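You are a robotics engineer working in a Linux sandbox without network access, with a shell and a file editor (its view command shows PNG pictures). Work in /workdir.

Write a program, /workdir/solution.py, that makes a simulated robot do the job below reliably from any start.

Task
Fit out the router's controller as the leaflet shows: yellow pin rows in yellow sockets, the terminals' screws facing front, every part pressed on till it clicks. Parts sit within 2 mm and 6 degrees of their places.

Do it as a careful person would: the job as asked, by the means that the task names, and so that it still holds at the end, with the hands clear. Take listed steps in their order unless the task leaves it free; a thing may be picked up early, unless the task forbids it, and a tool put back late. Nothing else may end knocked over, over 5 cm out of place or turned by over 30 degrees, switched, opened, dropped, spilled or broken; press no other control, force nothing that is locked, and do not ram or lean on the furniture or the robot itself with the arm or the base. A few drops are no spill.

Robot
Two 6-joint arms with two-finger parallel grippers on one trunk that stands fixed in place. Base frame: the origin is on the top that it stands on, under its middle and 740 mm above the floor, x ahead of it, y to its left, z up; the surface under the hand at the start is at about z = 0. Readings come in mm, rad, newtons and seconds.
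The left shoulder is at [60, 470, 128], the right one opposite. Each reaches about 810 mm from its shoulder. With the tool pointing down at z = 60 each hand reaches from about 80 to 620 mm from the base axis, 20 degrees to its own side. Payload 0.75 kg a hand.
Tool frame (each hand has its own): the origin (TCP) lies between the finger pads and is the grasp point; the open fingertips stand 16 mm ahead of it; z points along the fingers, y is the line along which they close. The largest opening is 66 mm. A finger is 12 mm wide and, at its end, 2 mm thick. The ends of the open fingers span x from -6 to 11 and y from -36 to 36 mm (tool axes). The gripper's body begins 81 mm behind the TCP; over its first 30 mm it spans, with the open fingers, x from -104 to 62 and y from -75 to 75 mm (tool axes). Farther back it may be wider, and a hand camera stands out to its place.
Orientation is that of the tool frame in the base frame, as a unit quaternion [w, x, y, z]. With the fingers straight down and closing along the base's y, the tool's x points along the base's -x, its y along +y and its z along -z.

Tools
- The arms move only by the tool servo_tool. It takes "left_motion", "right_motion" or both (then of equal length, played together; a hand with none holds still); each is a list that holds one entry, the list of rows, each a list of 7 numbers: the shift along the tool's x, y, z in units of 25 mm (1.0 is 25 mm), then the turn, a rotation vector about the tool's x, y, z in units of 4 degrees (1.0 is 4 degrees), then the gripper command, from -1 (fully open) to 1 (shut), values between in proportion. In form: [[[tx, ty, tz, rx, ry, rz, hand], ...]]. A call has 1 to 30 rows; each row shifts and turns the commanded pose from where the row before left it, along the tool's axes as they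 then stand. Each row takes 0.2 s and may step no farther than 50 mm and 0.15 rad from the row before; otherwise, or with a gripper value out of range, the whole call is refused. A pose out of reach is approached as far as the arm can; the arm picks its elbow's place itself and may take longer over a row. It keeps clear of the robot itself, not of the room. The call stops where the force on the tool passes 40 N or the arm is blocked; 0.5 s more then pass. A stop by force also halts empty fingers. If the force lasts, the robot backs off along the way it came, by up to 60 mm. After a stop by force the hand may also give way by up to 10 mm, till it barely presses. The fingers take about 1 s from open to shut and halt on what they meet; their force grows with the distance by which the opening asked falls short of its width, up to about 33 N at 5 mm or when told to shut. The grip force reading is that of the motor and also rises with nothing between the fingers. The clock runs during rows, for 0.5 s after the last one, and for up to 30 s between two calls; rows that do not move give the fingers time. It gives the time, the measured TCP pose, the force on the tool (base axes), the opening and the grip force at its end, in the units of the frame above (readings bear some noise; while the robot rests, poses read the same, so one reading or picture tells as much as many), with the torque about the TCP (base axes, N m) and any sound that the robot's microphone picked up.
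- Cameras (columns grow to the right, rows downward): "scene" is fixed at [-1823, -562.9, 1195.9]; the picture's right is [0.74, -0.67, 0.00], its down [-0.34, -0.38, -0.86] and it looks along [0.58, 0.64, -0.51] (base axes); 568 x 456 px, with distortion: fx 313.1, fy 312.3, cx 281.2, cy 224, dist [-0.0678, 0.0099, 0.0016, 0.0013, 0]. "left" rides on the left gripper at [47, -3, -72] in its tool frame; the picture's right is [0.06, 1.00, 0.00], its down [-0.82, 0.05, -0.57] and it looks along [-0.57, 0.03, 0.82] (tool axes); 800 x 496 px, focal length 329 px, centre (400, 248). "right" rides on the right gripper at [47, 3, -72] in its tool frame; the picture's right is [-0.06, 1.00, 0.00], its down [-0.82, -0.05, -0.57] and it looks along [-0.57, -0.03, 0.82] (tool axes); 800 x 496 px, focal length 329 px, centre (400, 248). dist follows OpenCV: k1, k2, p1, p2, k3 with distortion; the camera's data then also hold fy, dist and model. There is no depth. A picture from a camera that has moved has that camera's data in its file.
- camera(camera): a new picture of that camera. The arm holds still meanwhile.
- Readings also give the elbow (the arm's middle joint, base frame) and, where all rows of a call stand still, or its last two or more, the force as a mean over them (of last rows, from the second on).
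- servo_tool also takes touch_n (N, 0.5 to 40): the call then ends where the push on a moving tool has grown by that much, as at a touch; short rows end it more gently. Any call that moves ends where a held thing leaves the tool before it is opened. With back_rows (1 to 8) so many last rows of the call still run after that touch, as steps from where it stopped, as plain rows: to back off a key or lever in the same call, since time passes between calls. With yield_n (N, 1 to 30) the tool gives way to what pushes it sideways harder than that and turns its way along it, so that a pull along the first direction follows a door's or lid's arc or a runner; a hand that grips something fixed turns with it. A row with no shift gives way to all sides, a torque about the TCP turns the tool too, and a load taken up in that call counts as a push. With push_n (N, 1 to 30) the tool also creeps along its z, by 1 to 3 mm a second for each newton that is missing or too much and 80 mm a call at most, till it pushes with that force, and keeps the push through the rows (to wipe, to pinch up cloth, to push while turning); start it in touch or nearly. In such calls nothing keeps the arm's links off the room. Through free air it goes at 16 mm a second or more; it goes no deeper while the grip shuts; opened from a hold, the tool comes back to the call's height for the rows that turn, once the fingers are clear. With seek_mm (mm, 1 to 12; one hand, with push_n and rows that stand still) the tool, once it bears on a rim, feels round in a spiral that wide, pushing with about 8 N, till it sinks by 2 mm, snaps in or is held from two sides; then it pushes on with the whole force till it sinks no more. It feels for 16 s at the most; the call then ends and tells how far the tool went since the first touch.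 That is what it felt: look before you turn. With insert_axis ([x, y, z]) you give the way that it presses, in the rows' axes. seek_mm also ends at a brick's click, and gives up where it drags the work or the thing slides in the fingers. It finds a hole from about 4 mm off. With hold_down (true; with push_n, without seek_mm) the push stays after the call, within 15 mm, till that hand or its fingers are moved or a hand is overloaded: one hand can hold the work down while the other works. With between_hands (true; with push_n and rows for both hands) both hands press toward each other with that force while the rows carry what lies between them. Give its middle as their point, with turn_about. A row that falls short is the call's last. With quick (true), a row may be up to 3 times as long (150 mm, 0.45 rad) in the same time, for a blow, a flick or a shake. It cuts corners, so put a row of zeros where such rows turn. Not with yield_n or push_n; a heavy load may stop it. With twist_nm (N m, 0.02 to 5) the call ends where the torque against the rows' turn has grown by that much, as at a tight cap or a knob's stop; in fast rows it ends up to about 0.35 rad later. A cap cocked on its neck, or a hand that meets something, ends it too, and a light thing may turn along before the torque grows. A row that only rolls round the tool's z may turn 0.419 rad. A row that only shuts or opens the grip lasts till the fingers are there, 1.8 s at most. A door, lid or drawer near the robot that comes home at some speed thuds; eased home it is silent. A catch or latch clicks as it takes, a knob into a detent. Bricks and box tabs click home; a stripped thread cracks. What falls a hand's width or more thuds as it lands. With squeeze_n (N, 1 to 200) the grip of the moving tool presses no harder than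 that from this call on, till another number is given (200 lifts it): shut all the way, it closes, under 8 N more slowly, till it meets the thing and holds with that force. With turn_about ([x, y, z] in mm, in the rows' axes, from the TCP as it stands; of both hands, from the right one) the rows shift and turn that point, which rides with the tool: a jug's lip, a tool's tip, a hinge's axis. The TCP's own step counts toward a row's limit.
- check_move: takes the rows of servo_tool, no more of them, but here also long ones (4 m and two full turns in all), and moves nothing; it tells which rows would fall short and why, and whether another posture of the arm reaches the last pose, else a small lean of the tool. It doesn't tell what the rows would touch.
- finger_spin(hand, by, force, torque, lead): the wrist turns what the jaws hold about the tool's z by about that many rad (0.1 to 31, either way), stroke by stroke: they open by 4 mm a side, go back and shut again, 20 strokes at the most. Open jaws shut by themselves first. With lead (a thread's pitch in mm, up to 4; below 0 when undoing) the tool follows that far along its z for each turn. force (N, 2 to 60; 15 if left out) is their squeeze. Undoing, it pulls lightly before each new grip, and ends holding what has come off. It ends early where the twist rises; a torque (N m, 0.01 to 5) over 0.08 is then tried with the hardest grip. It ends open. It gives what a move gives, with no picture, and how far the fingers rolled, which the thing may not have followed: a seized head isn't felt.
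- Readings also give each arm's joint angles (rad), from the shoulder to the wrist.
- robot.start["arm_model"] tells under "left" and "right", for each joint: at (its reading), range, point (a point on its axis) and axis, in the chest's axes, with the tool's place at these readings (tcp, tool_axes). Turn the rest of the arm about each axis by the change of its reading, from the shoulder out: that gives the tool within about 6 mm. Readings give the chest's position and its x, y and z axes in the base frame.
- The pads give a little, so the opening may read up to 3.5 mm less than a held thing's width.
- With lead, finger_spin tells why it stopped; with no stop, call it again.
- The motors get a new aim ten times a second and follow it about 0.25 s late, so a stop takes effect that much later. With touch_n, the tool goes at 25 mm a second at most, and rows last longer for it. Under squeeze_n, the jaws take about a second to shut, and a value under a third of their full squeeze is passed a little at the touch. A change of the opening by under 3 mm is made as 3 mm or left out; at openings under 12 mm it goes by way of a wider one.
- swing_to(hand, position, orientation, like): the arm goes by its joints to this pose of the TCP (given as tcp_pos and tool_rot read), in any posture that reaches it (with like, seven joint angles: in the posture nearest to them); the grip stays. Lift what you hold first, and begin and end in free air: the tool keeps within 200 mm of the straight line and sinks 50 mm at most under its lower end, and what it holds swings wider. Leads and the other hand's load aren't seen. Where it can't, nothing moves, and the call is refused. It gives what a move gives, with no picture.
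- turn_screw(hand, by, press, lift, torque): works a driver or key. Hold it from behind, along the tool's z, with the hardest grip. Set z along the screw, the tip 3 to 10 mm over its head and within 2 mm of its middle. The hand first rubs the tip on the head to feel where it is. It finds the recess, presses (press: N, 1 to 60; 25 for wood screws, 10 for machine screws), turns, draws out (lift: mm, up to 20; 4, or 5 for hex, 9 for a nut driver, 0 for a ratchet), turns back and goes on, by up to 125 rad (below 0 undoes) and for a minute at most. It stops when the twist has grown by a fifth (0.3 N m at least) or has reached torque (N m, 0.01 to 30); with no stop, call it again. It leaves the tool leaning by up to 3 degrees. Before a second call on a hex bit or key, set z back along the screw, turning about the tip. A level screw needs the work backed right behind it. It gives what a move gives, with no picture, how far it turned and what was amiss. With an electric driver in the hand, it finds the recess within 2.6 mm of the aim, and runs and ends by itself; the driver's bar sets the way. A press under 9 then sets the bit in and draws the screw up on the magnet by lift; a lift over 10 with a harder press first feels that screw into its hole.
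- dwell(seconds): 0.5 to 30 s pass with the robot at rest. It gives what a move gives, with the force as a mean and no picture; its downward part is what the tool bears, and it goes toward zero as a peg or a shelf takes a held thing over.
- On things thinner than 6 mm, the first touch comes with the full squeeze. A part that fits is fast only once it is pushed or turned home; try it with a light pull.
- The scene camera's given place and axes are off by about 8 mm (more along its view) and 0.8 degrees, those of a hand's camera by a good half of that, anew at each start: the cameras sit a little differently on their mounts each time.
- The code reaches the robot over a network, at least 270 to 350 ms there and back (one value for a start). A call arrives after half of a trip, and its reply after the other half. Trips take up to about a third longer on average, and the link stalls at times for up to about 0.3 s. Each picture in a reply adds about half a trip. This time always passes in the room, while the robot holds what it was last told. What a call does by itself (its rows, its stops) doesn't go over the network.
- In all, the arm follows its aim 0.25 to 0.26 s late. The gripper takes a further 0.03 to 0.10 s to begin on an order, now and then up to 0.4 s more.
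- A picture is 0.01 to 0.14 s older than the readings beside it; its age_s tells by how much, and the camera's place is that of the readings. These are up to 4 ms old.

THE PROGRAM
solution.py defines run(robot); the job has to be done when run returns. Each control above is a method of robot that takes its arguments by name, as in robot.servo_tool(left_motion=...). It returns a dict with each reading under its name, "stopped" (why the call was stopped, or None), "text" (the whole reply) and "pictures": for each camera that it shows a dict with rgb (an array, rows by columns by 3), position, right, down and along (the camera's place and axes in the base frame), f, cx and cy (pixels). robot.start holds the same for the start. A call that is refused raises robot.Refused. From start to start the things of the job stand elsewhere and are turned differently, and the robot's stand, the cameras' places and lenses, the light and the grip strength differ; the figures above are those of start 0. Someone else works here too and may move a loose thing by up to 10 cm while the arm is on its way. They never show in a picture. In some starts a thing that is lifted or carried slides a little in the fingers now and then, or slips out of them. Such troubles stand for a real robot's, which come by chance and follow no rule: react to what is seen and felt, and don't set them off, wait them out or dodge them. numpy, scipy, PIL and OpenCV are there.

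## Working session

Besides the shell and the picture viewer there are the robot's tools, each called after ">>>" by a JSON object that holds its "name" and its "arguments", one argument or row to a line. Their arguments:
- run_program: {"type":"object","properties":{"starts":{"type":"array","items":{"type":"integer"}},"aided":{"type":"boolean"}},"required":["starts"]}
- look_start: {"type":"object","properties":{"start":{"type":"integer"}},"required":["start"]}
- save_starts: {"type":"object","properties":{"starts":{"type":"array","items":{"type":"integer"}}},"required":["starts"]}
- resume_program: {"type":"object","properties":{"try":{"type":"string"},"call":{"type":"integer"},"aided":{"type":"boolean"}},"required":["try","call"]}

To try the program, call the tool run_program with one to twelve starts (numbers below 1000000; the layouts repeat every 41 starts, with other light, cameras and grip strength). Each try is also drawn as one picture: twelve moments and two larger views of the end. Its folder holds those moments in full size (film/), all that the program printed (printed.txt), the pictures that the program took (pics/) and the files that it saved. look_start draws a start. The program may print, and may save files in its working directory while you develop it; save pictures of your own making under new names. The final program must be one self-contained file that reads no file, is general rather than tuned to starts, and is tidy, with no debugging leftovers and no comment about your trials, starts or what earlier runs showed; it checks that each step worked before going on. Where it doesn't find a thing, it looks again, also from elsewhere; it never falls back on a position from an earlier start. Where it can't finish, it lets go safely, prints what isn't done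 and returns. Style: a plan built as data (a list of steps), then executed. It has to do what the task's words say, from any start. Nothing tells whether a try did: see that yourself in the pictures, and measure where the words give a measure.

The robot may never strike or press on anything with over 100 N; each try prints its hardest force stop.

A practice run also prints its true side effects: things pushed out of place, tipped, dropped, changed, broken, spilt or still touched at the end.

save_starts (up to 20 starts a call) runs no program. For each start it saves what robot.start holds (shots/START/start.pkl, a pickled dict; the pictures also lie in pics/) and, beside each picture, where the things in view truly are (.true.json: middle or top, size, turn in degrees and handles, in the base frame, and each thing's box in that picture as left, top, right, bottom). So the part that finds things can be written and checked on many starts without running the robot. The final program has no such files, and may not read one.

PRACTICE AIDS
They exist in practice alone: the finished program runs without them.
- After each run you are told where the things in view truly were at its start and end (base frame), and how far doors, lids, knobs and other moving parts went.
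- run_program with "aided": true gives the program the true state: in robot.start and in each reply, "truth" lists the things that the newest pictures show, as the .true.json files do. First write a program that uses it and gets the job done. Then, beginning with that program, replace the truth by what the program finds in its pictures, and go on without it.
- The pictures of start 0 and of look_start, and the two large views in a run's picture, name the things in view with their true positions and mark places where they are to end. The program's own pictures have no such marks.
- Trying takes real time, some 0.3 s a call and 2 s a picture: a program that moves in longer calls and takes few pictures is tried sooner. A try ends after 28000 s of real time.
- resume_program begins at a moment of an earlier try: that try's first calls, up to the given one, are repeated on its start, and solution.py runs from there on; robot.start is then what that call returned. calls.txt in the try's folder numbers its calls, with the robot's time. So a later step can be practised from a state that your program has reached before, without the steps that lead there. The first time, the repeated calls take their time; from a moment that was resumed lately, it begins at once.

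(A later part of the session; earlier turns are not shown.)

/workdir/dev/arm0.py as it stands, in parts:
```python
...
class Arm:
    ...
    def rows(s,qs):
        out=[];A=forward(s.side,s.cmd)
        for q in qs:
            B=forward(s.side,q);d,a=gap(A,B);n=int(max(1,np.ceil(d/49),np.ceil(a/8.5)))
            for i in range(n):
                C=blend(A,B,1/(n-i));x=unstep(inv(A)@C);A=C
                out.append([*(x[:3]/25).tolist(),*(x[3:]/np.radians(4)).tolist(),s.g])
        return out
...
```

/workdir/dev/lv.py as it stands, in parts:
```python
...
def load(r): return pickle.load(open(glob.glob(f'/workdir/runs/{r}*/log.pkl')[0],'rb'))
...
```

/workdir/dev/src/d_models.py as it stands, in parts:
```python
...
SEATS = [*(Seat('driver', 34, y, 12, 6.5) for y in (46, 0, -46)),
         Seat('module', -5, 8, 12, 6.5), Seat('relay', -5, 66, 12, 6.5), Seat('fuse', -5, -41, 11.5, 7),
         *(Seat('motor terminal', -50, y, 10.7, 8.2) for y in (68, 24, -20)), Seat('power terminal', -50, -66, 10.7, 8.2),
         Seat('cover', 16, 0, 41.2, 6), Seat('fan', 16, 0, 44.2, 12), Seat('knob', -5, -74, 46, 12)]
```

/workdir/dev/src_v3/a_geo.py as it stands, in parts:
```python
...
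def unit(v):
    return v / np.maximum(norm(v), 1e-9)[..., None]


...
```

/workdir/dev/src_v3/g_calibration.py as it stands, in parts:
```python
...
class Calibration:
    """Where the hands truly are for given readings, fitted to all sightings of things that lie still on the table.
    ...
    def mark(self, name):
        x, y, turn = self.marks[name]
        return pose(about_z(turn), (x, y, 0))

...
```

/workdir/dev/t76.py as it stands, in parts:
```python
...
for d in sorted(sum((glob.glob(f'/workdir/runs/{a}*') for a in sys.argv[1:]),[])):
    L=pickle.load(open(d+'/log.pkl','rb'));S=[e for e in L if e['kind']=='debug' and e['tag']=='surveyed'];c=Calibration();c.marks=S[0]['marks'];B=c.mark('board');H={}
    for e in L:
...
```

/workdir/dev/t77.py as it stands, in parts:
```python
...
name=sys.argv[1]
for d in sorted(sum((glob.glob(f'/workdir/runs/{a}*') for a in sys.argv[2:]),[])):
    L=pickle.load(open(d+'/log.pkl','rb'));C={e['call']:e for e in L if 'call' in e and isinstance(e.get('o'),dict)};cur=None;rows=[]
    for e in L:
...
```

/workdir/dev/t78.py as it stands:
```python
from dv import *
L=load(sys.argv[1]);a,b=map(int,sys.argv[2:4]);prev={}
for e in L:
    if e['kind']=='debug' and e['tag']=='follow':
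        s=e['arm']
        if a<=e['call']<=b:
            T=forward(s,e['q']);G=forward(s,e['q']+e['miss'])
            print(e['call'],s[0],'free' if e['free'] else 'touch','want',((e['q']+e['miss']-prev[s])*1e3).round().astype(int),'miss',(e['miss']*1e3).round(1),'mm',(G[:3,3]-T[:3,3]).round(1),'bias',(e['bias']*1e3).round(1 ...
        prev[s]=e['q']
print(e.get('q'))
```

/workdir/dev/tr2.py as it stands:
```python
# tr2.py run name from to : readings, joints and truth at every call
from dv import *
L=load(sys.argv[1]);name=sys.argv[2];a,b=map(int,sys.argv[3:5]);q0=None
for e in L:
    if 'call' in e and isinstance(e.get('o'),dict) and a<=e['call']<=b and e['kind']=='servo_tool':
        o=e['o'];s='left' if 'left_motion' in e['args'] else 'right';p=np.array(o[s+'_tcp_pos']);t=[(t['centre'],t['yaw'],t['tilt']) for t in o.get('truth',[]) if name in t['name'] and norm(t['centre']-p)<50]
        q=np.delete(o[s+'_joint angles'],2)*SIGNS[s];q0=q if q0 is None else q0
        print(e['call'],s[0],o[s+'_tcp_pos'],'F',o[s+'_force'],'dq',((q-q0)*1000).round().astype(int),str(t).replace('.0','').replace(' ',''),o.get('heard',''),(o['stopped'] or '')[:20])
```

```bash
cd /workdir/dev; export OMP_NUM_THREADS=1; python3 t78.py 023_start10 440 569 | sed 's/  */ /g' | grep " l " | cut -c1-170 | tail -22; python3 - <<'E'
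from dv import *
L=load('023_start10')
for e in L:
    if e.get('call') in (563,564,565,566,567,569) and 'o' in e:
        o=e['o'];print(e['call'],e['kind'],list(e['args']),[ (k,str(v)[:150]) for k,v in o.items() if k not in('text','truth') and not k.startswith(('left_','right_','chest'))],o['left_joint angles'])
E
```

```text
447 l free want [ 386 -1110 875 524 142 -2081] miss [ 5.7 -3.4 -3.1 -4.6 0.5 3.3] mm [0.1 0.4 1.7] bias [-1.4 -2.7 -4. -5.2 0.1] band [9.7 7. ]
497 l free want [-1000 131 597 30 -819 24] miss [ 3.8 -6.3 -7.6 21.4 -2.5 -6.4] mm [ 4.9 -2.8 3.6] bias [ 0.5 -3.9 -5. -6.8 0.2] band [10.2 6.6]
499 l free want [ 254 120 -76 -340 11 -1203] miss [ 2.4 -3.5 -10.6 10.1 2.7 2.1] mm [ 3.4 -2.3 3.1] bias [ 1.9 -6. -7.1 -4.7 -0.6] band [9.3 5.7]
501 l free want [ -38 46 30 11 -112 -12] miss [ -0.5 -1.5 -9.3 11.1 0.1 -11.3] mm [ 2.7 -2.6 2.2] bias [ 2.7 -7.2 -9.2 -2.6 0.3] band [8.8 6.6]
503 l free want [ 8 39 18 -57 -68 63] miss [ 2.6 -4.1 -5.3 10.3 -0.4 -1.4] mm [ 2.8 -1.4 1.9] bias [ 2.6 -7.7 -11.3 -0.5 0.3] band [8.5 5.7]
504 l touch want [ 3 -4 -5 10 0 -1] miss [-0.2 5.9 -3.8 6.8 1.1 -5.4] mm [ 0.8 -0.1 -0.9] bias [ 3.5 -9.2 -13.2 1.6 0.2] band [7.9 4.9]
506 l free want [ 3 -104 -54 55 147 -80] miss [-0.4 3.1 -3.2 7.2 -2.2 -0.9] mm [ 1.4 -0.6 -0.3] bias [ 3.5 -9.2 -13.2 1.6 0.2] band [7.9 4.9]
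508 l free want [ 463 664 -621 -961 936 507] miss [ -1.1 -4.1 -1.4 -17.2 1.3 -4. ] mm [ 0.7 -2.1 4.3] bias [ 3.3 -8.1 -14.3 3.7 -0.6] band [7.4 5.3]
522 l free want [ 124 50 -112 65 111 -33] miss [ 0.5 3.2 -3.3 -16.5 6.6 -0.4] mm [ 1.2 -1.3 2.6] bias [ 2.9 -9.5 -14.8 1.6 -0.1] band [6.8 5.6]
523 l free want [ 196 -954 177 1216 -199 712] miss [-6.1 -1. 10.9 -5.4 -8.8 1.3] mm [-0.9 -2.3 -3. ] bias [ 3.1 -8.4 -16. -0.5 2. ] band [7.3 6.1]
557 l free want [-386 219 177 -754 -832 -26] miss [-2.1 -1.9 -0.3 1.1 -9.3 1.9] mm [ 1. -0.8 1.2] bias [ 1. -8.8 -13.9 -2.4 -0.1] band [7.5 7. ]
559 l free want [-58 61 -28 45 -53 -29] miss [-2.8 2.2 -1. 6.9 0.2 -3.5] mm [-0.3 -0.2 -1.2] bias [ 0.3 -9.4 -14. -2. -2.2] band [7.2 6.9]
561 l free want [-16 38 16 -56 -54 60] miss [ 1.4 0.1 -1.8 -3.4 -1.2 13. ] mm [ 0.9 -0.4 1. ] bias [ -0.7 -8.7 -14.3 0.1 -2.2] band [7.5 7.1]
563 l free want [-13 34 6 -54 -43 60] miss [ 0.7 -1.4 -1.8 -0.7 -0.6 4.6] mm [ 0.6 -0.2 1.4] bias [ -0.2 -8.6 -14.9 -1.1 -2.6] band [7.5 6.8]
569 l free want [ -378 845 -1104 706 469 707] miss [ 4.1 16.3 -28.3 9.6 21.8 1.8] mm [ 4.3 0.2 -1.2] bias [ 0. -9.1 -15.6 -1.3 -2.8] band [7.3 6.5]
563 servo_tool ['left_motion'] [('stopped', 'None'), ('time', '1227.0'), ("left joints allow a turn about the tool's z of", '[3.316, -2.618]'), ('stops so far', '13, the hardest at 43 N')] [0.815, -0.052, 0.0, 2.009, 0.812, 0.745, 0.298]
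564 servo_tool ['left_motion'] [('stopped', 'None'), ('time', '1228.3'), ("left joints allow a turn about the tool's z of", '[3.316, -2.618]'), ('stops so far', '13, the hardest at 43 N')] [0.815, -0.052, 0.0, 2.009, 0.822, 0.745, 0.29]
565 servo_tool ['right_motion'] [('stopped', 'None'), ('time', '1229.6'), ("right joints allow a turn about the tool's z of", '[3.491, -2.443]'), ('stops so far', '13, the hardest at 43 N')] [0.815, -0.052, 0.0, 2.011, 0.822, 0.745, 0.29]
566 servo_tool ['right_motion'] [('stopped', 'None'), ('time', '1232.7'), ("right joints allow a turn about the tool's z of", '[3.491, -2.443]'), ('stops so far', '13, the hardest at 43 N')] [0.813, -0.054, 0.0, 2.011, 0.822, 0.745, 0.29]
567 servo_tool ['right_motion'] [('stopped', 'None'), ('time', '1237.7'), ("right joints allow a turn about the tool's z of", '[2.618, -3.316]'), ('stops so far', '13, the hardest at 43 N')] [0.813, -0.054, 0.0, 2.011, 0.824, 0.744, 0.29]
569 servo_tool ['left_motion'] [('stopped', 'None'), ('time', '1243.0'), ("left joints allow a turn about the tool's z of", '[2.618, -3.316]'), ('stops so far', '13, the hardest at 43 N')] [1.197, 0.777, 0.0, 0.934, 0.115, 1.192, -0.407]
```

```bash
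cd /workdir/dev; export OMP_NUM_THREADS=1; python3 - <<'E'
from dv import *
L=load('023_start10')
for e in L:
    if 'o' in e and 'call' in e and 330<e['call']<500:
        o=e['o']
        ex=[(k[:50],str(v)[:110]) for k,v in o.items() if k not in('text','truth','time','stops so far','stopped') and not k.startswith(('left_','right_','chest')) and 'joints allow' not in k]
        if e['kind']=='swing_to' or o.get('stopped') not in (None,'None') or ex: print(e['call'],e['kind'],e['args'].get('hand') or list(e['args']),str(o.get('stopped'))[:80],ex)
E
python3 t78.py 023_start10 300 447 | sed 's/  */ /g' | grep " l " | cut -c1-170 | tail -12
```

```text
332 camera ['camera'] None [('taken', '')]
334 camera ['camera'] None [('taken', '')]
337 camera ['camera'] None [('taken', '')]
342 servo_tool ['right_motion'] stopped in row 4 (right hand): the force on the tool passed its limit at 43 N (t [('stopped in row 4 (right hand)', 'the force on the tool passed its limit at 43 N (the readings are from after the stop); the commanded pose is n')]
343 camera ['camera'] None [('taken', '')]
346 camera ['camera'] None [('taken', '')]
347 camera ['camera'] None [('taken', '')]
350 camera ['camera'] None [('taken', '')]
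351 camera ['camera'] None [('taken', '')]
355 servo_tool ['right_motion'] stopped in row 4 (right hand): the force on the tool passed its limit at 41 N (t [('stopped in row 4 (right hand)', 'the force on the tool passed its limit at 41 N (the readings are from after the stop); the commanded pose is n')]
356 camera ['camera'] None [('taken', '')]
357 camera ['camera'] None [('taken', '')]
359 camera ['camera'] None [('taken', '')]
360 camera ['camera'] None [('taken', '')]
363 camera ['camera'] None [('taken', '')]
364 camera ['camera'] None [('taken', '')]
368 servo_tool ['right_motion'] stopped in row 4 (right hand): the force on the tool passed its limit at 40 N (t [('stopped in row 4 (right hand)', 'the force on the tool passed its limit at 40 N (the readings are from after the stop); the commanded pose is n')]
369 camera ['camera'] None [('taken', '')]
370 camera ['camera'] None [('taken', '')]
372 camera ['camera'] None [('taken', '')]
373 camera ['camera'] None [('taken', '')]
376 camera ['camera'] None [('taken', '')]
377 camera ['camera'] None [('taken', '')]
381 servo_tool ['right_motion'] stopped in row 4 (right hand): the force on the tool passed its limit at 43 N (t [('stopped in row 4 (right hand)', 'the force on the tool passed its limit at 43 N (the readings are from after the stop); the commanded pose is n')]
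382 camera ['camera'] None [('taken', '')]
383 camera ['camera'] None [('taken', '')]
385 camera ['camera'] None [('taken', '')]
386 camera ['camera'] None [('taken', '')]
389 camera ['camera'] None [('taken', '')]
390 camera ['camera'] None [('taken', '')]
393 camera ['camera'] None [('taken', '')]
394 camera ['camera'] None [('taken', '')]
397 camera ['camera'] None [('taken', '')]
398 camera ['camera'] None [('taken', '')]
401 camera ['camera'] None [('taken', '')]
402 camera ['camera'] None [('taken', '')]
407 servo_tool ['right_motion'] stopped in row 2 (right hand): the force on the tool passed its limit at 42 N (t [('stopped in row 2 (right hand)', 'the force on the tool passed its limit at 42 N (the readings are from after the stop); the commanded pose is n')]
408 camera ['camera'] None [('taken', '')]
409 camera ['camera'] None [('taken', '')]
411 camera ['camera'] None [('taken', '')]
412 camera ['camera'] None [('taken', '')]
415 camera ['camera'] None [('taken', '')]
416 camera ['camera'] None [('taken', '')]
419 camera ['camera'] None [('taken', '')]
420 camera ['camera'] None [('taken', '')]
423 camera ['camera'] None [('taken', '')]
424 camera ['camera'] None [('taken', '')]
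427 camera ['camera'] None [('taken', '')]
428 camera ['camera'] None [('taken', '')]
431 camera ['camera'] None [('taken', '')]
432 camera ['camera'] None [('taken', '')]
435 camera ['camera'] None [('taken', '')]
436 camera ['camera'] None [('taken', '')]
441 servo_tool ['right_motion'] stopped in row 3 (right hand): the force on the tool passed its limit at 41 N (t [('stopped in row 3 (right hand)', 'the force on the tool passed its limit at 41 N (the readings are from after the stop); the commanded pose is n')]
442 camera ['camera'] None [('taken', '')]
443 camera ['camera'] None [('taken', '')]
446 camera ['camera'] None [('taken', '')]
448 swing_to right None []
455 camera ['camera'] None [('taken', '')]
457 camera ['camera'] None [('taken', '')]
459 camera ['camera'] None [('taken', '')]
463 camera ['camera'] None [('taken', '')]
466 camera ['camera'] None [('taken', '')]
468 camera ['camera'] None [('taken', '')]
471 camera ['camera'] None [('taken', '')]
474 camera ['camera'] None [('taken', '')]
479 servo_tool ['right_motion'] stopped in row 3 (right hand): the force on the tool passed its limit at 42 N (t [('stopped in row 3 (right hand)', 'the force on the tool passed its limit at 42 N (the readings are from after the stop); the commanded pose is n')]
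480 camera ['camera'] None [('taken', '')]
483 swing_to right None []
485 camera ['camera'] None [('taken', '')]
487 camera ['camera'] None [('taken', '')]
491 servo_tool ['right_motion'] None [('heard', 'snap')]
495 camera ['camera'] None [('taken', '')]
498 camera ['camera'] None [('taken', '')]
329 l free want [ 381 -1106 878 525 141 -2083] miss [ 1. -3.2 -0.1 -2.3 2.4 -8.7] mm [-0.9 0.1 0.8] bias [-3. -1.5 -1.8 -3.7 -2.2] band [9.2 6.1]
344 l free want [-382 1107 -889 -529 -136 2070] miss [ 3.5 -0.1 -13.6 -1.9 4.2 -1.7] mm [ 2.7 -0.4 4.2] bias [-2.7 -2.7 -1.9 -4.5 -1.4] band [9.7 6.1]
447 l free want [ 386 -1110 875 524 142 -2081] miss [ 5.7 -3.4 -3.1 -4.6 0.5 3.3] mm [0.1 0.4 1.7] bias [-1.4 -2.7 -4. -5.2 0.1] band [9.7 7. ]
```

```bash
cd /workdir/dev; export OMP_NUM_THREADS=1; python3 - <<'E'
from dv import *
L=load('023_start10')
for e in L:
    if 'o' in e and e.get('call') in (341,342,343,355,368): print(e['call'],e['o'].get('stopped'),e['o']['left_tcp_pos'] if 'left_tcp_pos' in e['o'] else '')
E
awk '$1>=300 && $1<=570 || $1=="Backing"' ../runs/023_start14/printed.txt | cut -c1-140 | grep -v -E " board | witness | pressed " | sed 's/trust //; s/share //; s/px .* moved//' | head -100
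```

```text
341 None [280.0, 390.8, 267.5]
342 stopped in row 4 (right hand): the force on the tool passed its limit at 43 N (the readings are from after the stop); the commanded pose is now the measured one [280.0, 390.8, 267.5]
343 None 
355 stopped in row 4 (right hand): the force on the tool passed its limit at 41 N (the readings are from after the stop); the commanded pose is now the measured one [379.8, 46.0, 116.2]
368 stopped in row 4 (right hand): the force on the tool passed its limit at 40 N (the readings are from after the stop); the commanded pose is now the measured one [379.2, 46.4, 115.4]
Backing off: the driver is not where it was.
301 examine fuse 0.93 1.00 moved [3.7, 0.5, -3.4, 152.2, 94.1, -0.9]
301 PICK fuse side left cost 4.56 at [94.0, 150.0, -1.0] tilt 89.42 width 19.1 opening 33.1 lean 1.21
303 close_in fuse 0.94 1.00 moved [0.3, 1.8, -1.2, -0.7, 0.8, 0.3]
305 close_in fuse 0.95 1.00 moved [0.0, -0.0, -0.1, -0.0, -0.0, -0.1]
308 gripped opening 18.0 width 19.1 miss [0.2, -1.31, -0.58]
310 inspect fuse 0.70 0.90  [-0.6, 0.2, 0.1, -0.2, 2.3, 0.1]
310 PASS fuse side right cost 0.48 width 5.1 opening 19.1
314 inspect fuse 0.65 0.90  [-0.0, -0.0, -0.0, -0.0, 0.0, 0.0]
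316 close_in fuse 0.87 1.00 moved [-0.9, -0.2, -2.7, -1.4, -0.1, 0.5]
318 close_in fuse 0.84 1.00 moved [0.2, 0.6, -0.8, -0.2, -0.1, 0.1]
320 close_in fuse 0.81 1.00 moved [0.2, -0.2, -0.5, -0.6, -0.2, 0.1]
325 gripped opening 4.2 width 5.1 miss [-0.17, -0.47, -0.64]
336 inspect fuse 0.81 0.75  [-0.9, -0.2, 0.1, 0.8, 0.9, -0.2]
336 SEAT fuse side right cost 0.0 y -41.0 opening 19.2 tool [0.1, 1.6, 29.2, -127.0, 127.5, 2.0]
341 gauge miss [1.49, 1.11, 29.91] worst 1.87 tilt 0.04
344 gauge miss [0.17, -2.22, 13.87] worst 2.24 tilt 0.24
348 gauge miss [1.18, -1.28, 6.03] worst 1.78 tilt 0.17
352 gauge miss [-0.46, -0.85, 5.88] worst 0.99 tilt 0.1
356 gauge miss [0.12, 0.01, 5.85] worst 0.15 tilt 0.15
363 gauge miss [-2.11, -3.21, -6.39] worst 3.9 tilt 0.27
366 gauge miss [-0.71, 0.83, 11.01] worst 1.12 tilt 0.06
370 gauge miss [-0.66, 0.33, 1.95] worst 0.76 tilt 0.11
377 gauge miss [-1.89, -1.85, -5.96] worst 2.66 tilt 0.34
380 gauge miss [-0.69, 0.53, 9.9] worst 0.87 tilt 0.12
384 gauge miss [-0.76, 1.87, 1.23] worst 2.03 tilt 0.03
391 gauge miss [-1.47, 0.06, -6.35] worst 1.49 tilt 0.21
393 TAMP fuse side right cost 0.0 spot [0.0, 0.0]
399 close_in fuse 0.00 1.00 moved [4.4, 0.6, 0.9, 0.0, -0.0, -0.1]
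Backing off: the fuse is not as expected.
403 check fuse 0.00 1.00 moved [-0.1, 0.0, -6.1, -0.2, -2.1, -0.0]
405 examine fuse 0.94 1.00 moved [-14.3, -2.6, -10.4, 123.0, 1.0, -128.1]
405 PICK fuse side right cost 2.8 at [296.0, -94.0, 13.0] tilt 87.66 width 19.1 opening 33.1 lean 2.69
408 close_in fuse 0.86 1.00 moved [-0.3, 0.2, 0.7, 0.8, -0.7, -0.6]
410 close_in fuse 0.81 1.00 moved [-0.0, -0.0, -0.1, 0.2, 0.3, -0.1]
412 gripped opening 18.3 width 19.1 miss [-1.05, -0.8, -0.3]
414 inspect fuse 0.84 0.93  [-0.3, 0.0, -0.6, 0.3, 0.2, -0.4]
414 PASS fuse side left cost 2.22 width 5.1 opening 19.1
416 inspect fuse 0.50 0.93  [0.0, -0.0, 0.0, -0.0, 0.0, -0.0]
418 close_in fuse 0.57 1.00 moved [-2.6, 0.7, -3.5, -3.4, -0.0, 2.1]
420 close_in fuse 0.39 1.00 moved [-0.2, -0.4, -0.1, 0.0, -0.0, 0.4]
422 close_in fuse 0.32 1.00 moved [-0.2, -0.1, -0.3, 0.1, -0.0, 0.4]
427 gripped opening 0.0 width 5.1 miss [-2.43, 2.46, -0.69]
Backing off: the grip on the fuse is not right.
432 inspect fuse 0.55 0.93  [0.0, -0.0, 0.0, 0.0, 0.0, -0.0]
432 PASS fuse side left cost 2.22 width 5.1 opening 19.1
435 inspect fuse 0.70 0.93  [-0.0, -0.0, -0.0, 0.0, 0.0, -0.0]
437 close_in fuse 0.51 1.00 moved [2.0, -0.5, -4.7, 1.6, -0.0, 0.1]
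439 close_in fuse 0.51 1.00 moved [0.4, 0.5, -0.4, 0.1, -0.0, 0.0]
441 close_in fuse 0.52 1.00 moved [-0.9, 0.0, -0.7, -0.2, 0.0, 0.5]
443 gripped opening 4.2 width 5.1 miss [-0.13, -0.3, -0.49]
447 inspect fuse 0.50 0.79  [-0.2, -0.2, -0.0, -0.2, -0.4, 0.2]
447 SEAT fuse side left cost 1.69 y -41.0 opening 19.2 tool [0.3, -1.8, 29.7, 119.4, 119.8, -15.6]
452 gauge miss [2.62, -3.81, 31.49] worst 4.66 tilt 0.28
455 gauge miss [-0.08, 2.2, 13.0] worst 2.2 tilt 0.13
459 gauge miss [0.69, -1.43, 8.24] worst 1.58 tilt 0.22
463 gauge miss [1.01, 1.03, 1.51] worst 1.46 tilt 0.12
470 gauge miss [-0.22, 3.19, -8.02] worst 3.2 tilt 0.05
473 gauge miss [2.89, 2.07, 15.68] worst 3.6 tilt 0.1
477 gauge miss [0.42, -0.33, 7.65] worst 0.54 tilt 0.38
484 gauge miss [-2.3, 0.77, 1.3] worst 2.46 tilt 0.23
487 gauge miss [1.22, 1.54, 10.76] worst 1.98 tilt 1.2
491 gauge miss [0.12, 0.57, 8.27] worst 0.59 tilt 0.09
497 gauge miss [-0.96, 0.4, 8.31] worst 1.05 tilt 0.12
500 gauge miss [-0.35, 0.59, 8.21] worst 0.72 tilt 0.09
Backing off: the fuse has slid in the fingers.
503 inspect fuse 0.33 0.57  [1.8, 3.2, 1.8, 2.7, -2.0, 0.2]
503 PUT fuse side left place [177.4, 29.4, 2.0, -15.5, 9.6, -90.1]
513 examine fuse 0.86 1.00 moved [-5.0, -5.2, -10.4, 16.7, 122.4, 115.7]
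513 PICK fuse side left cost 2.81 at [175.0, 25.0, 1.0] tilt 89.59 width 19.1 opening 33.1 lean 0.61
515 close_in fuse 0.91 1.00 moved [-0.9, 0.8, -0.7, -0.2, -2.4, -0.3]
517 close_in fuse 0.90 1.00 moved [0.1, -0.2, 0.3, -0.1, -0.5, -0.1]
519 gripped opening 18.0 width 19.1 miss [-0.76, 0.18, 0.55]
521 inspect fuse 0.80 0.90  [-1.0, 0.2, -0.1, 0.2, 0.3, -0.1]
521 PASS fuse side right cost 0.48 width 5.1 opening 19.1
524 inspect fuse 0.65 0.90  [0.0, -0.0, 0.0, 0.0, -0.0, -0.0]
527 close_in fuse 0.88 1.00 moved [1.3, 0.2, -1.5, 0.3, 0.0, 0.4]
529 close_in fuse 0.87 1.00 moved [0.2, 0.2, -0.6, -0.3, 0.0, -0.4]
531 close_in fuse 0.74 1.00 moved [0.0, 0.3, -0.9, -0.4, 0.1, -0.2]
535 gripped opening 4.2 width 5.1 miss [0.05, -0.4, 0.15]
539 inspect fuse 0.75 0.75  [-0.7, 0.0, -0.2, -0.3, 0.8, 0.5]
539 SEAT fuse side right cost 0.0 y -41.0 opening 19.2 tool [0.1, -1.6, 28.2, 126.5, 127.5, -1.3]
545 gauge miss [-0.02, 0.25, 30.31] worst 0.26 tilt 0.37
548 gauge miss [0.11, 1.1, 15.7] worst 1.11 tilt 0.34
552 gauge miss [0.67, 0.26, 9.28] worst 0.73 tilt 0.0
556 gauge miss [0.16, 0.76, 9.6] worst 0.8 tilt 0.06
563 gauge miss [-1.22, -0.14, 4.08] worst 1.4 tilt 0.14
565 TAMP fuse side right cost 0.0 spot [0.0, 0.0]
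Backing off: the fuse is not as expected.
```

```bash
cd /workdir/dev; export OMP_NUM_THREADS=1; python3 t78.py 023_start10 335 450 | sed 's/  */ /g' | grep " r " | cut -c1-150 | head -12; python3 tr2.py 023_start14 fuse 336 366 | cut -c1-150 | grep " r "; python3 tr2.py 023_start14 fuse 540 566 | cut -c1-150| grep " r "; python3 tr2.py 023_start14 fuse 620 628 | cut -c1-150;  awk '$1>=336 && $1<=366' ../runs/023_start14/printed.txt | grep witness;  python3 ov.py 023_start14 c260 341 348 356 363 556 563
```

```text
335 r free want [ -2 3 4 4 -13 -7] miss [ 2.7 -1.1 2.4 -0.2 -0.6 0.3] mm [-1.4 0. -0.2] bias [-0.2 -3.2 0.3 0.2 -0.5] band [10.1 6.5]
336 r touch want [ 3 6 8 0 -14 -1] miss [ 0.3 5.8 -1. 0.5 -0.4 -4.6] mm [-0.2 -0. -2.4] bias [ 0.7 -3.5 1.1 0.1 -0.7] band [10. 6.8]
345 r free want [ 0 -8 -13 0 25 -3] miss [ 0.2 -5.6 1.3 -0.4 -0.8 -3.8] mm [0.1 0.2 2.2] bias [ 0.7 -3.5 1.1 0.1 -0.7] band [10. 6.8]
348 r free want [ -2 1 8 5 -13 -13] miss [ 0.9 -4.4 0.1 0.3 1.4 -8.4] mm [-0.4 0.3 2. ] bias [ 0.8 -5.5 1.6 -0. -1. ] band [10.8 6.6]
349 r touch want [ 1 3 6 1 -12 -9] miss [ 1. 4.3 0. 0.8 -1.9 -6.4] mm [-0.5 0.2 -2. ] bias [ 1.1 -7.1 1.6 0.1 -0.5] band [10.1 6.7]
358 r free want [ 1 -8 -14 3 24 -3] miss [-1.1 -3.5 -4.9 -2. -4.7 -5.9] mm [2.1 2.1 3. ] bias [ 1.1 -7.1 1.6 0.1 -0.5] band [10.1 6.7]
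361 r free want [ -2 6 -4 0 -10 -8] miss [ 0.3 -6.9 6.2 -0.2 -3.2 -3.4] mm [-0.4 -0.7 1.5] bias [ 0.7 -8.3 -0.1 -0.6 -2.1] band [10.7 7.4]
362 r touch want [ 0 0 12 0 -16 -4] miss [ 0.4 2.9 3.8 0.3 -2.2 -0.4] mm [-0.7 -0.9 -2.4] bias [ 0.8 -10.4 2. -0.7 -3.2] band [9.8 6.5]
371 r free want [ -1 -18 4 -1 14 0] miss [ 0.4 -6.3 -0. -1.8 0. -2.3] mm [0.4 0.4 2.9] bias [ 0.8 -10.4 2. -0.7 -3.2] band [9.8 6.5]
374 r free want [ 0 7 -6 0 4 -6] miss [ 0.8 -7.5 3.6 1.6 -4.1 -3.5] mm [-0.4 0.5 2.5] bias [ 0.9 -12.5 2. -1.3 -3.2] band [10.7 6.5]
375 r touch want [ 1 0 10 2 -17 -5] miss [ -0.7 6.7 -3.3 3.4 4.5 -10.6] mm [-0.5 -0.2 -2.2] bias [ 1.2 -14.6 3.2 -0.7 -4.7] band [9.8 6. ]
384 r free want [ -3 -6 -16 6 27 -7] miss [ 0.3 -0.7 -1.4 -0.4 1.8 -7.6] mm [0. 0.2 0.7] bias [ 1.2 -14.6 3.2 -0.7 -4.7] band [9.8 6. ]
337 r [309.1, -86.7, 117.3] F [-0.3, -0.4, 0.6] dq [0 0 0 0 0 0] [([312,-91,96],90,1)]  
338 r [310.2, -86.2, 72.9] F [5.0, 6.9, 1.1] dq [  -2   49   79    0 -127   -5] [([313,-91,52],90,1)]  
342 r [308.6, -88.1, 56.3] F [0.4, 0.1, 0.5] dq [   0   65  112    0 -173   -3] [([311,-93,35],90,0)]  
345 r [308.2, -87.2, 50.9] F [-1.2, -1.7, 0.2] dq [   2   65  131    2 -206   -3] [([311,-92,30],90,1)]  
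346 r [308.8, -86.9, 49.2] F [1.9, 1.8, 5.7] dq [   2   66  135    2 -216  -10] [([312,-91,28],90,2)]  
349 r [306.6, -86.3, 51.5] F [2.2, 2.9, 0.0] dq [   9   70  119   -5 -188    7] [([309,-91,31],90,1)]  
350 r [306.7, -85.3, 48.9] F [-0.1, -1.5, 9.8] dq [   9   77  119   -3 -195    9] [([309,-90,28],89,1)]  
353 r [306.4, -84.5, 52.0] F [2.4, 3.0, -1.1] dq [  12   79  105  -10 -175    9] [([309,-89,31],90,1)]  
354 r [306.8, -83.6, 48.6] F [2.8, 3.6, 10.8] dq [  14   84  109  -12 -187   11] [([310,-89,28],90,1)]  
357 r [306.8, -83.6, 48.5] F [3.3, 4.3, 14.9] dq [  14   82  109  -12 -190   11] [([310,-89,28],90,1)]  
358 r [306.8, -83.6, 48.4] F [5.3, 6.0, 20.1] dq [  14   82  110  -14 -192   11] [([310,-89,28],90,1)]  
359 r [306.8, -83.8, 48.0] F [2.7, 4.5, 27.8] dq [  14   80  117  -12 -199    7] [([310,-89,28],90,1)]  
360 r [306.5, -83.9, 45.9] F [-1.8, 0.2, 28.8] dq [  16   80  123  -14 -208    7] [([310,-89,28],90,2)]  
361 r [304.3, -87.3, 36.5] F [3.7, 5.4, 7.0] dq [  16   94  135  -14 -215    4] [([307,-92,22],90,1)]  stopped in row 5 (ri
364 r [305.3, -84.3, 53.9] F [1.7, 2.2, -0.7] dq [  14   72  109   -7 -176   21] [([308,-88,40],89,1)]  
540 r [309.2, -91.2, 70.4] F [0.2, 1.7, 4.1] dq [0 0 0 0 0 0] [([312,-91,50],92,1)]  
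541 r [309.6, -91.9, 69.5] F [0.2, 0.7, -1.9] dq [-2  1  2  0  0 37] [([313,-91,50],90,2)]  
546 r [310.9, -92.9, 55.2] F [-1.1, -0.5, -1.2] dq [-11   0  56  16 -83  16] [([314,-92,35],90,1)]  
549 r [311.6, -95.0, 48.3] F [-1.3, -2.8, -2.6] dq [-11  17  51   2 -78  27] [([315,-94,28],90,1)]  
550 r [312.2, -93.7, 48.3] F [-3.1, -5.3, 10.3] dq [-11  19  51   4 -83  25] [([315,-93,28],90,1)]  
553 r [311.9, -93.5, 48.8] F [-0.2, 0.2, -0.8] dq [-13  17  49  11 -82  20] [([315,-93,28],90,0)]  
554 r [312.5, -93.3, 48.1] F [2.1, 4.7, 16.2] dq [-11  17  53   7 -89  21] [([315,-92,28],90,1)]  
557 r [312.6, -93.2, 48.0] F [3.2, 4.9, 18.7] dq [-11  15  56   7 -94  21] [([315,-92,28],90,2)]  
558 r [312.8, -93.2, 47.8] F [-2.5, -2.6, 19.1] dq [-13  15  56   7 -96  14] [([315,-92,28],90,2)]  
559 r [312.6, -93.2, 47.4] F [-1.6, -1.0, 27.1] dq [-11  15  58   7 -97  11] [([315,-92,28],91,1)]  
560 r [312.4, -93.4, 46.4] F [0.9, 4.9, 32.0] dq [-11  17  60   7 -99   7] [([315,-92,28],91,0)]  
561 r [312.0, -94.2, 42.6] F [-1.3, -2.3, -0.6] dq [ -11   24   61    5 -101    7] [([315,-93,28],91,0)]  stopped in row 3 (ri
564 r [312.8, -94.6, 42.6] F [-1.2, -1.7, 0.2] dq [ -11   24   61    2 -101    7] [([311,-93,28],91,21)]  
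565 r [311.4, -95.5, 77.0] F [-4.0, -5.4, -2.7] dq [-11 -20   9   2   4  13] []  
621 l [309.9, -89.2, 50.3] F [-0.9, 2.0, -1.8] dq [0 0 0 0 0 0] [([312,-91,30],90,2)]  
622 l [310.6, -89.5, 46.6] F [2.0, -5.6, 7.1] dq [  0   3   7  -2 -11  -2] [([312,-91,27],90,2)]  
625 l [310.4, -89.3, 46.0] F [-4.0, 8.7, 6.9] dq [  0   5   5  -2 -11  -3] [([312,-91,26],90,2)]  
626 l [310.7, -89.2, 43.8] F [-3.1, 6.0, 15.3] dq [  0   9   5   0 -11  -3] [([312,-91,24],90,2)]  
627 l [310.2, -89.2, 39.4] F [7.7, -14.8, 28.7] dq [ -2  16   5   4 -14  -9] [([312,-90,21],90,1)] snap 
628 l [310.4, -89.0, 39.9] F [-5.1, 8.5, -4.4] dq [ -2  14   7   4 -14  -9] [([312,-90,21],90,1)]  
341 witness fuse trust 0.19 share 0.43 moved [-0.1, -2.0, 0.7, 0.7, 0.0, 0.1]
344 witness fuse trust 0.32 share 0.42 moved [-0.1, -2.1, 0.3, -0.9, 0.4, -0.2]
348 witness fuse trust 0.37 share 0.41 moved [-0.1, -1.6, -0.9, 0.5, -0.1, 0.4]
352 witness fuse trust 0.45 share 0.37 moved [-0.1, -1.3, -0.2, 0.5, -0.0, -0.2]
356 witness fuse trust 0.49 share 0.37 moved [-0.0, -1.1, -0.1, -0.6, 0.0, 0.1]
363 witness fuse trust 0.07 share 0.15 moved [0.1, -0.7, 4.3, 2.2, 0.0, -0.1]
366 witness fuse trust 0.14 share 0.11 moved [0.1, -1.7, 5.4, 2.8, 0.0, -0.2]
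```

View /tmp/v/o.png

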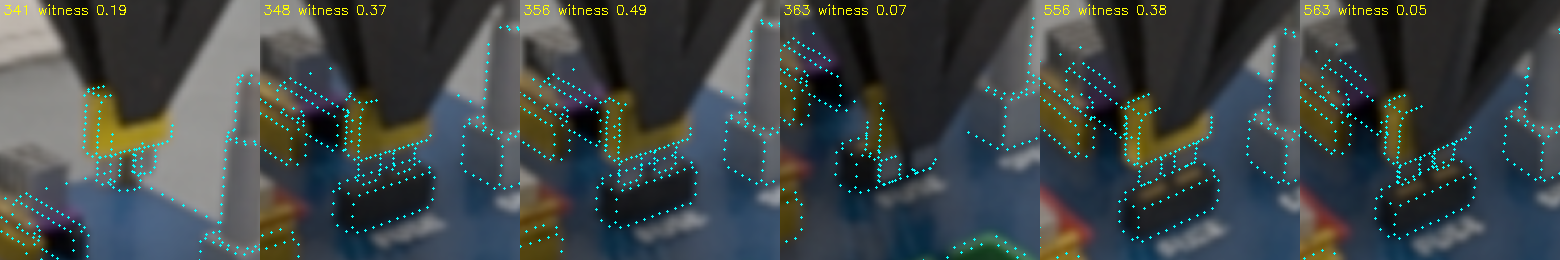

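```bash
cd /workdir/dev; export OMP_NUM_THREADS=1; cat > t79.py <<'E'
# gauge error against truth
from dv import *
name=sys.argv[1];V=len(sys.argv[2])>3
for d in sorted(sum((glob.glob(f'/workdir/runs/{a}*') for a in sys.argv[2:]),[])):
    L=pickle.load(open(d+'/log.pkl','rb'));S=[e for e in L if e['kind']=='debug' and e['tag']=='surveyed'];c=Calibration();c.marks=S[0]['marks'];B=c.mark('board');cur=None;last=None;rows=[]
    cov=[t for e in L if isinstance(e.get('o'),dict) and isinstance(e['o'].get('truth'),list) for t in e['o']['truth'] if t['name']=='cover'][-1]
    seat=[s for s in SEATS if s.kind.name==name][0];home_=None
    for e in L:
        o=e.get('o')
        if isinstance(o,dict) and isinstance(o.get('truth'),list):
            t=[t for t in o['truth'] if name in t['name']]
            if t: last=np.array(t[0]['centre'])
        if e['kind']!='debug': continue
        if e['tag']=='SEAT': cur=e['name'];rows.append(f"{e['call']}{e['side'][0]}" if cur==name else None)
        if e['tag']=='witness': w=e
        if e['tag']=='gauge' and cur==name: rows.append((e['miss'],last,w['trust'],B[:3,:3].T@unit(w['T'][:3,3]-w['camera'][:3,3])))
    out=d[-7:];er=[]
    for r in rows+['']:
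        if isinstance(r,str):
            if er: out+=f" view {v.round(1).tolist()} tr {np.median([x[3] for x in er]):.2f} err "+' '.join(f'{x[0]:.1f},{x[1]:.1f},{x[2]:.1f}' for x in er[:5])
            out+='\n  '+r if r else '';er=[]
        elif r: er.append(np.r_[r[0]-(r[1]-last)@B[:3,:3],r[2]]);v=r[3]
    print(out.replace('\n',' ',1))
E
python3 t79.py fuse 022 023;  awk '$1>=336 && $1<=358' ../runs/023_start14/printed.txt | grep " board"
```

```text
_start1   393r view [0.5, -0.8, -0.5] tr 0.79 err 0.0,-0.8,-0.3 -0.3,-1.6,0.0 -0.4,-1.4,0.3
_start2   307r view [0.3, -0.6, -0.7] tr 0.00 err -0.6,6.6,1.7 -0.1,1.2,0.0 0.2,2.0,0.2 -0.2,3.7,-7.1
  329r view [0.6, -0.5, -0.7] tr 0.16 err -0.0,-5.6,-3.5 0.4,-4.9,0.4
  390r view [0.4, -0.6, -0.7] tr 0.34 err 0.4,-1.5,-0.3 0.2,-1.4,0.2 0.3,-1.0,0.2 -0.1,-1.5,-0.8 0.2,-1.3,-0.1
_start4   371l view [0.8, 0.3, -0.6] tr 0.58 err 0.1,0.9,0.7 0.2,1.3,0.9 -0.1,0.9,0.4
_start6   310r view [-0.1, -0.9, -0.5] tr 0.43 err 0.9,-0.6,5.5 0.8,0.1,2.1 1.1,-0.0,0.3 0.7,1.3,0.2
  332r view [0.7, -0.6, -0.5] tr 0.66 err 1.0,0.5,-0.2 0.9,-0.1,-0.2 -0.2,-8.8,1.9
  383r view [0.2, -0.9, -0.5] tr 0.69 err 0.1,0.7,-0.7 -0.3,0.1,-0.2 -0.2,-0.5,0.1
_start7   297r view [0.5, -0.8, -0.5] tr 0.76 err -0.5,0.5,-0.4 -0.5,-1.1,-0.2 -0.4,-1.0,-0.4
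_start8   342r view [-0.7, -0.6, -0.5] tr 0.69 err -0.1,-0.0,-0.2 -0.6,0.6,-0.2 -0.3,-0.8,-0.3 -0.6,-0.2,-0.2
start10   568l view [0.7, 0.3, -0.6] tr 0.37 err 1.2,-0.7,-0.7 1.3,-0.9,-0.7 1.4,-0.6,-1.1 1.3,-1.1,-0.6 1.4,-0.1,-1.2
  665l view [0.8, 0.3, -0.5] tr 0.28 err 2.8,-3.1,-6.2 3.4,-0.3,-1.6 3.0,1.0,-1.7 4.2,0.6,-2.2 4.8,1.3,-2.7
  801r view [-0.7, -0.6, -0.5] tr 0.37 err 0.1,-0.7,-0.0 0.7,-0.8,0.5 0.3,-0.8,0.4 0.4,-0.1,0.9 1.7,0.4,0.8
start11   291r view [-0.7, -0.6, -0.5] tr 0.53 err -0.1,-0.7,0.4 0.2,-1.4,-0.3 -0.3,-0.8,-0.0 -0.6,-1.4,-0.1
start12   297r view [0.7, -0.6, -0.4] tr 0.49 err 0.4,-0.8,-0.2 0.3,-0.0,-0.6 -0.6,-0.6,-0.3 -0.5,-0.0,-0.2 0.2,-0.3,0.0
start13   304r view [0.5, -0.8, -0.5] tr 0.57 err 0.3,-1.1,-0.5 1.0,-2.1,-0.8 0.8,-2.8,-0.5
start14   336r view [0.7, -0.6, -0.5] tr 0.17 err 0.5,2.1,-1.1 1.2,0.8,-0.1 1.2,-0.3,-1.0 2.5,-0.9,-1.1 2.1,-1.0,-1.1
  447l view [0.8, 0.3, -0.5] tr 0.26 err -0.4,0.2,0.5 -2.1,1.2,1.0 -2.3,0.6,1.2 -3.0,0.0,-0.5 -4.2,1.2,-9.0
  539r view [0.6, -0.5, -0.6] tr 0.33 err -1.0,1.3,0.3 -1.9,3.1,1.7 -2.3,3.3,2.3 -2.8,2.8,2.6 -4.2,2.9,-2.9
  603l view [0.8, 0.3, -0.5] tr 0.50 err 0.1,1.3,-0.6 -0.7,0.8,-0.2 -0.3,1.5,0.2 -0.2,1.2,-0.2 -0.2,0.9,-0.1
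_start9   598r view [-0.7, -0.6, -0.5] tr 0.45 err -0.5,-0.4,0.8 0.2,-0.6,0.7 0.3,-0.5,0.8 -0.2,-0.1,0.7
340 board edges 0.77 covered False moved [-1.0, 0.5, 0.3, 0.1, -0.1, 0.1]
341 board edges 0.77 covered False moved [-0.1, 0.3, 1.2, 0.1, -0.2, 0.5]
343 board edges 0.74 covered False moved [-0.1, 0.0, -0.0, 0.0, 0.0, -0.0]
344 board edges 0.76 covered False moved [-0.1, 0.3, 1.2, 0.1, -0.1, 0.5]
347 board edges 0.74 covered False moved [-0.4, -0.2, -0.0, -0.0, 0.0, 0.0]
348 board edges 0.75 covered False moved [-0.0, 0.3, 1.2, 0.1, -0.2, 0.5]
351 board edges 0.77 covered False moved [-0.3, -0.1, 0.0, 0.0, 0.0, 0.0]
352 board edges 0.74 covered False moved [-0.1, 0.3, 1.2, 0.1, -0.1, 0.5]
355 board edges 0.75 covered False moved [0.1, 0.1, -0.1, 0.0, 0.0, 0.0]
356 board edges 0.75 covered False moved [-0.1, 0.3, 1.1, 0.1, -0.2, 0.5]
```

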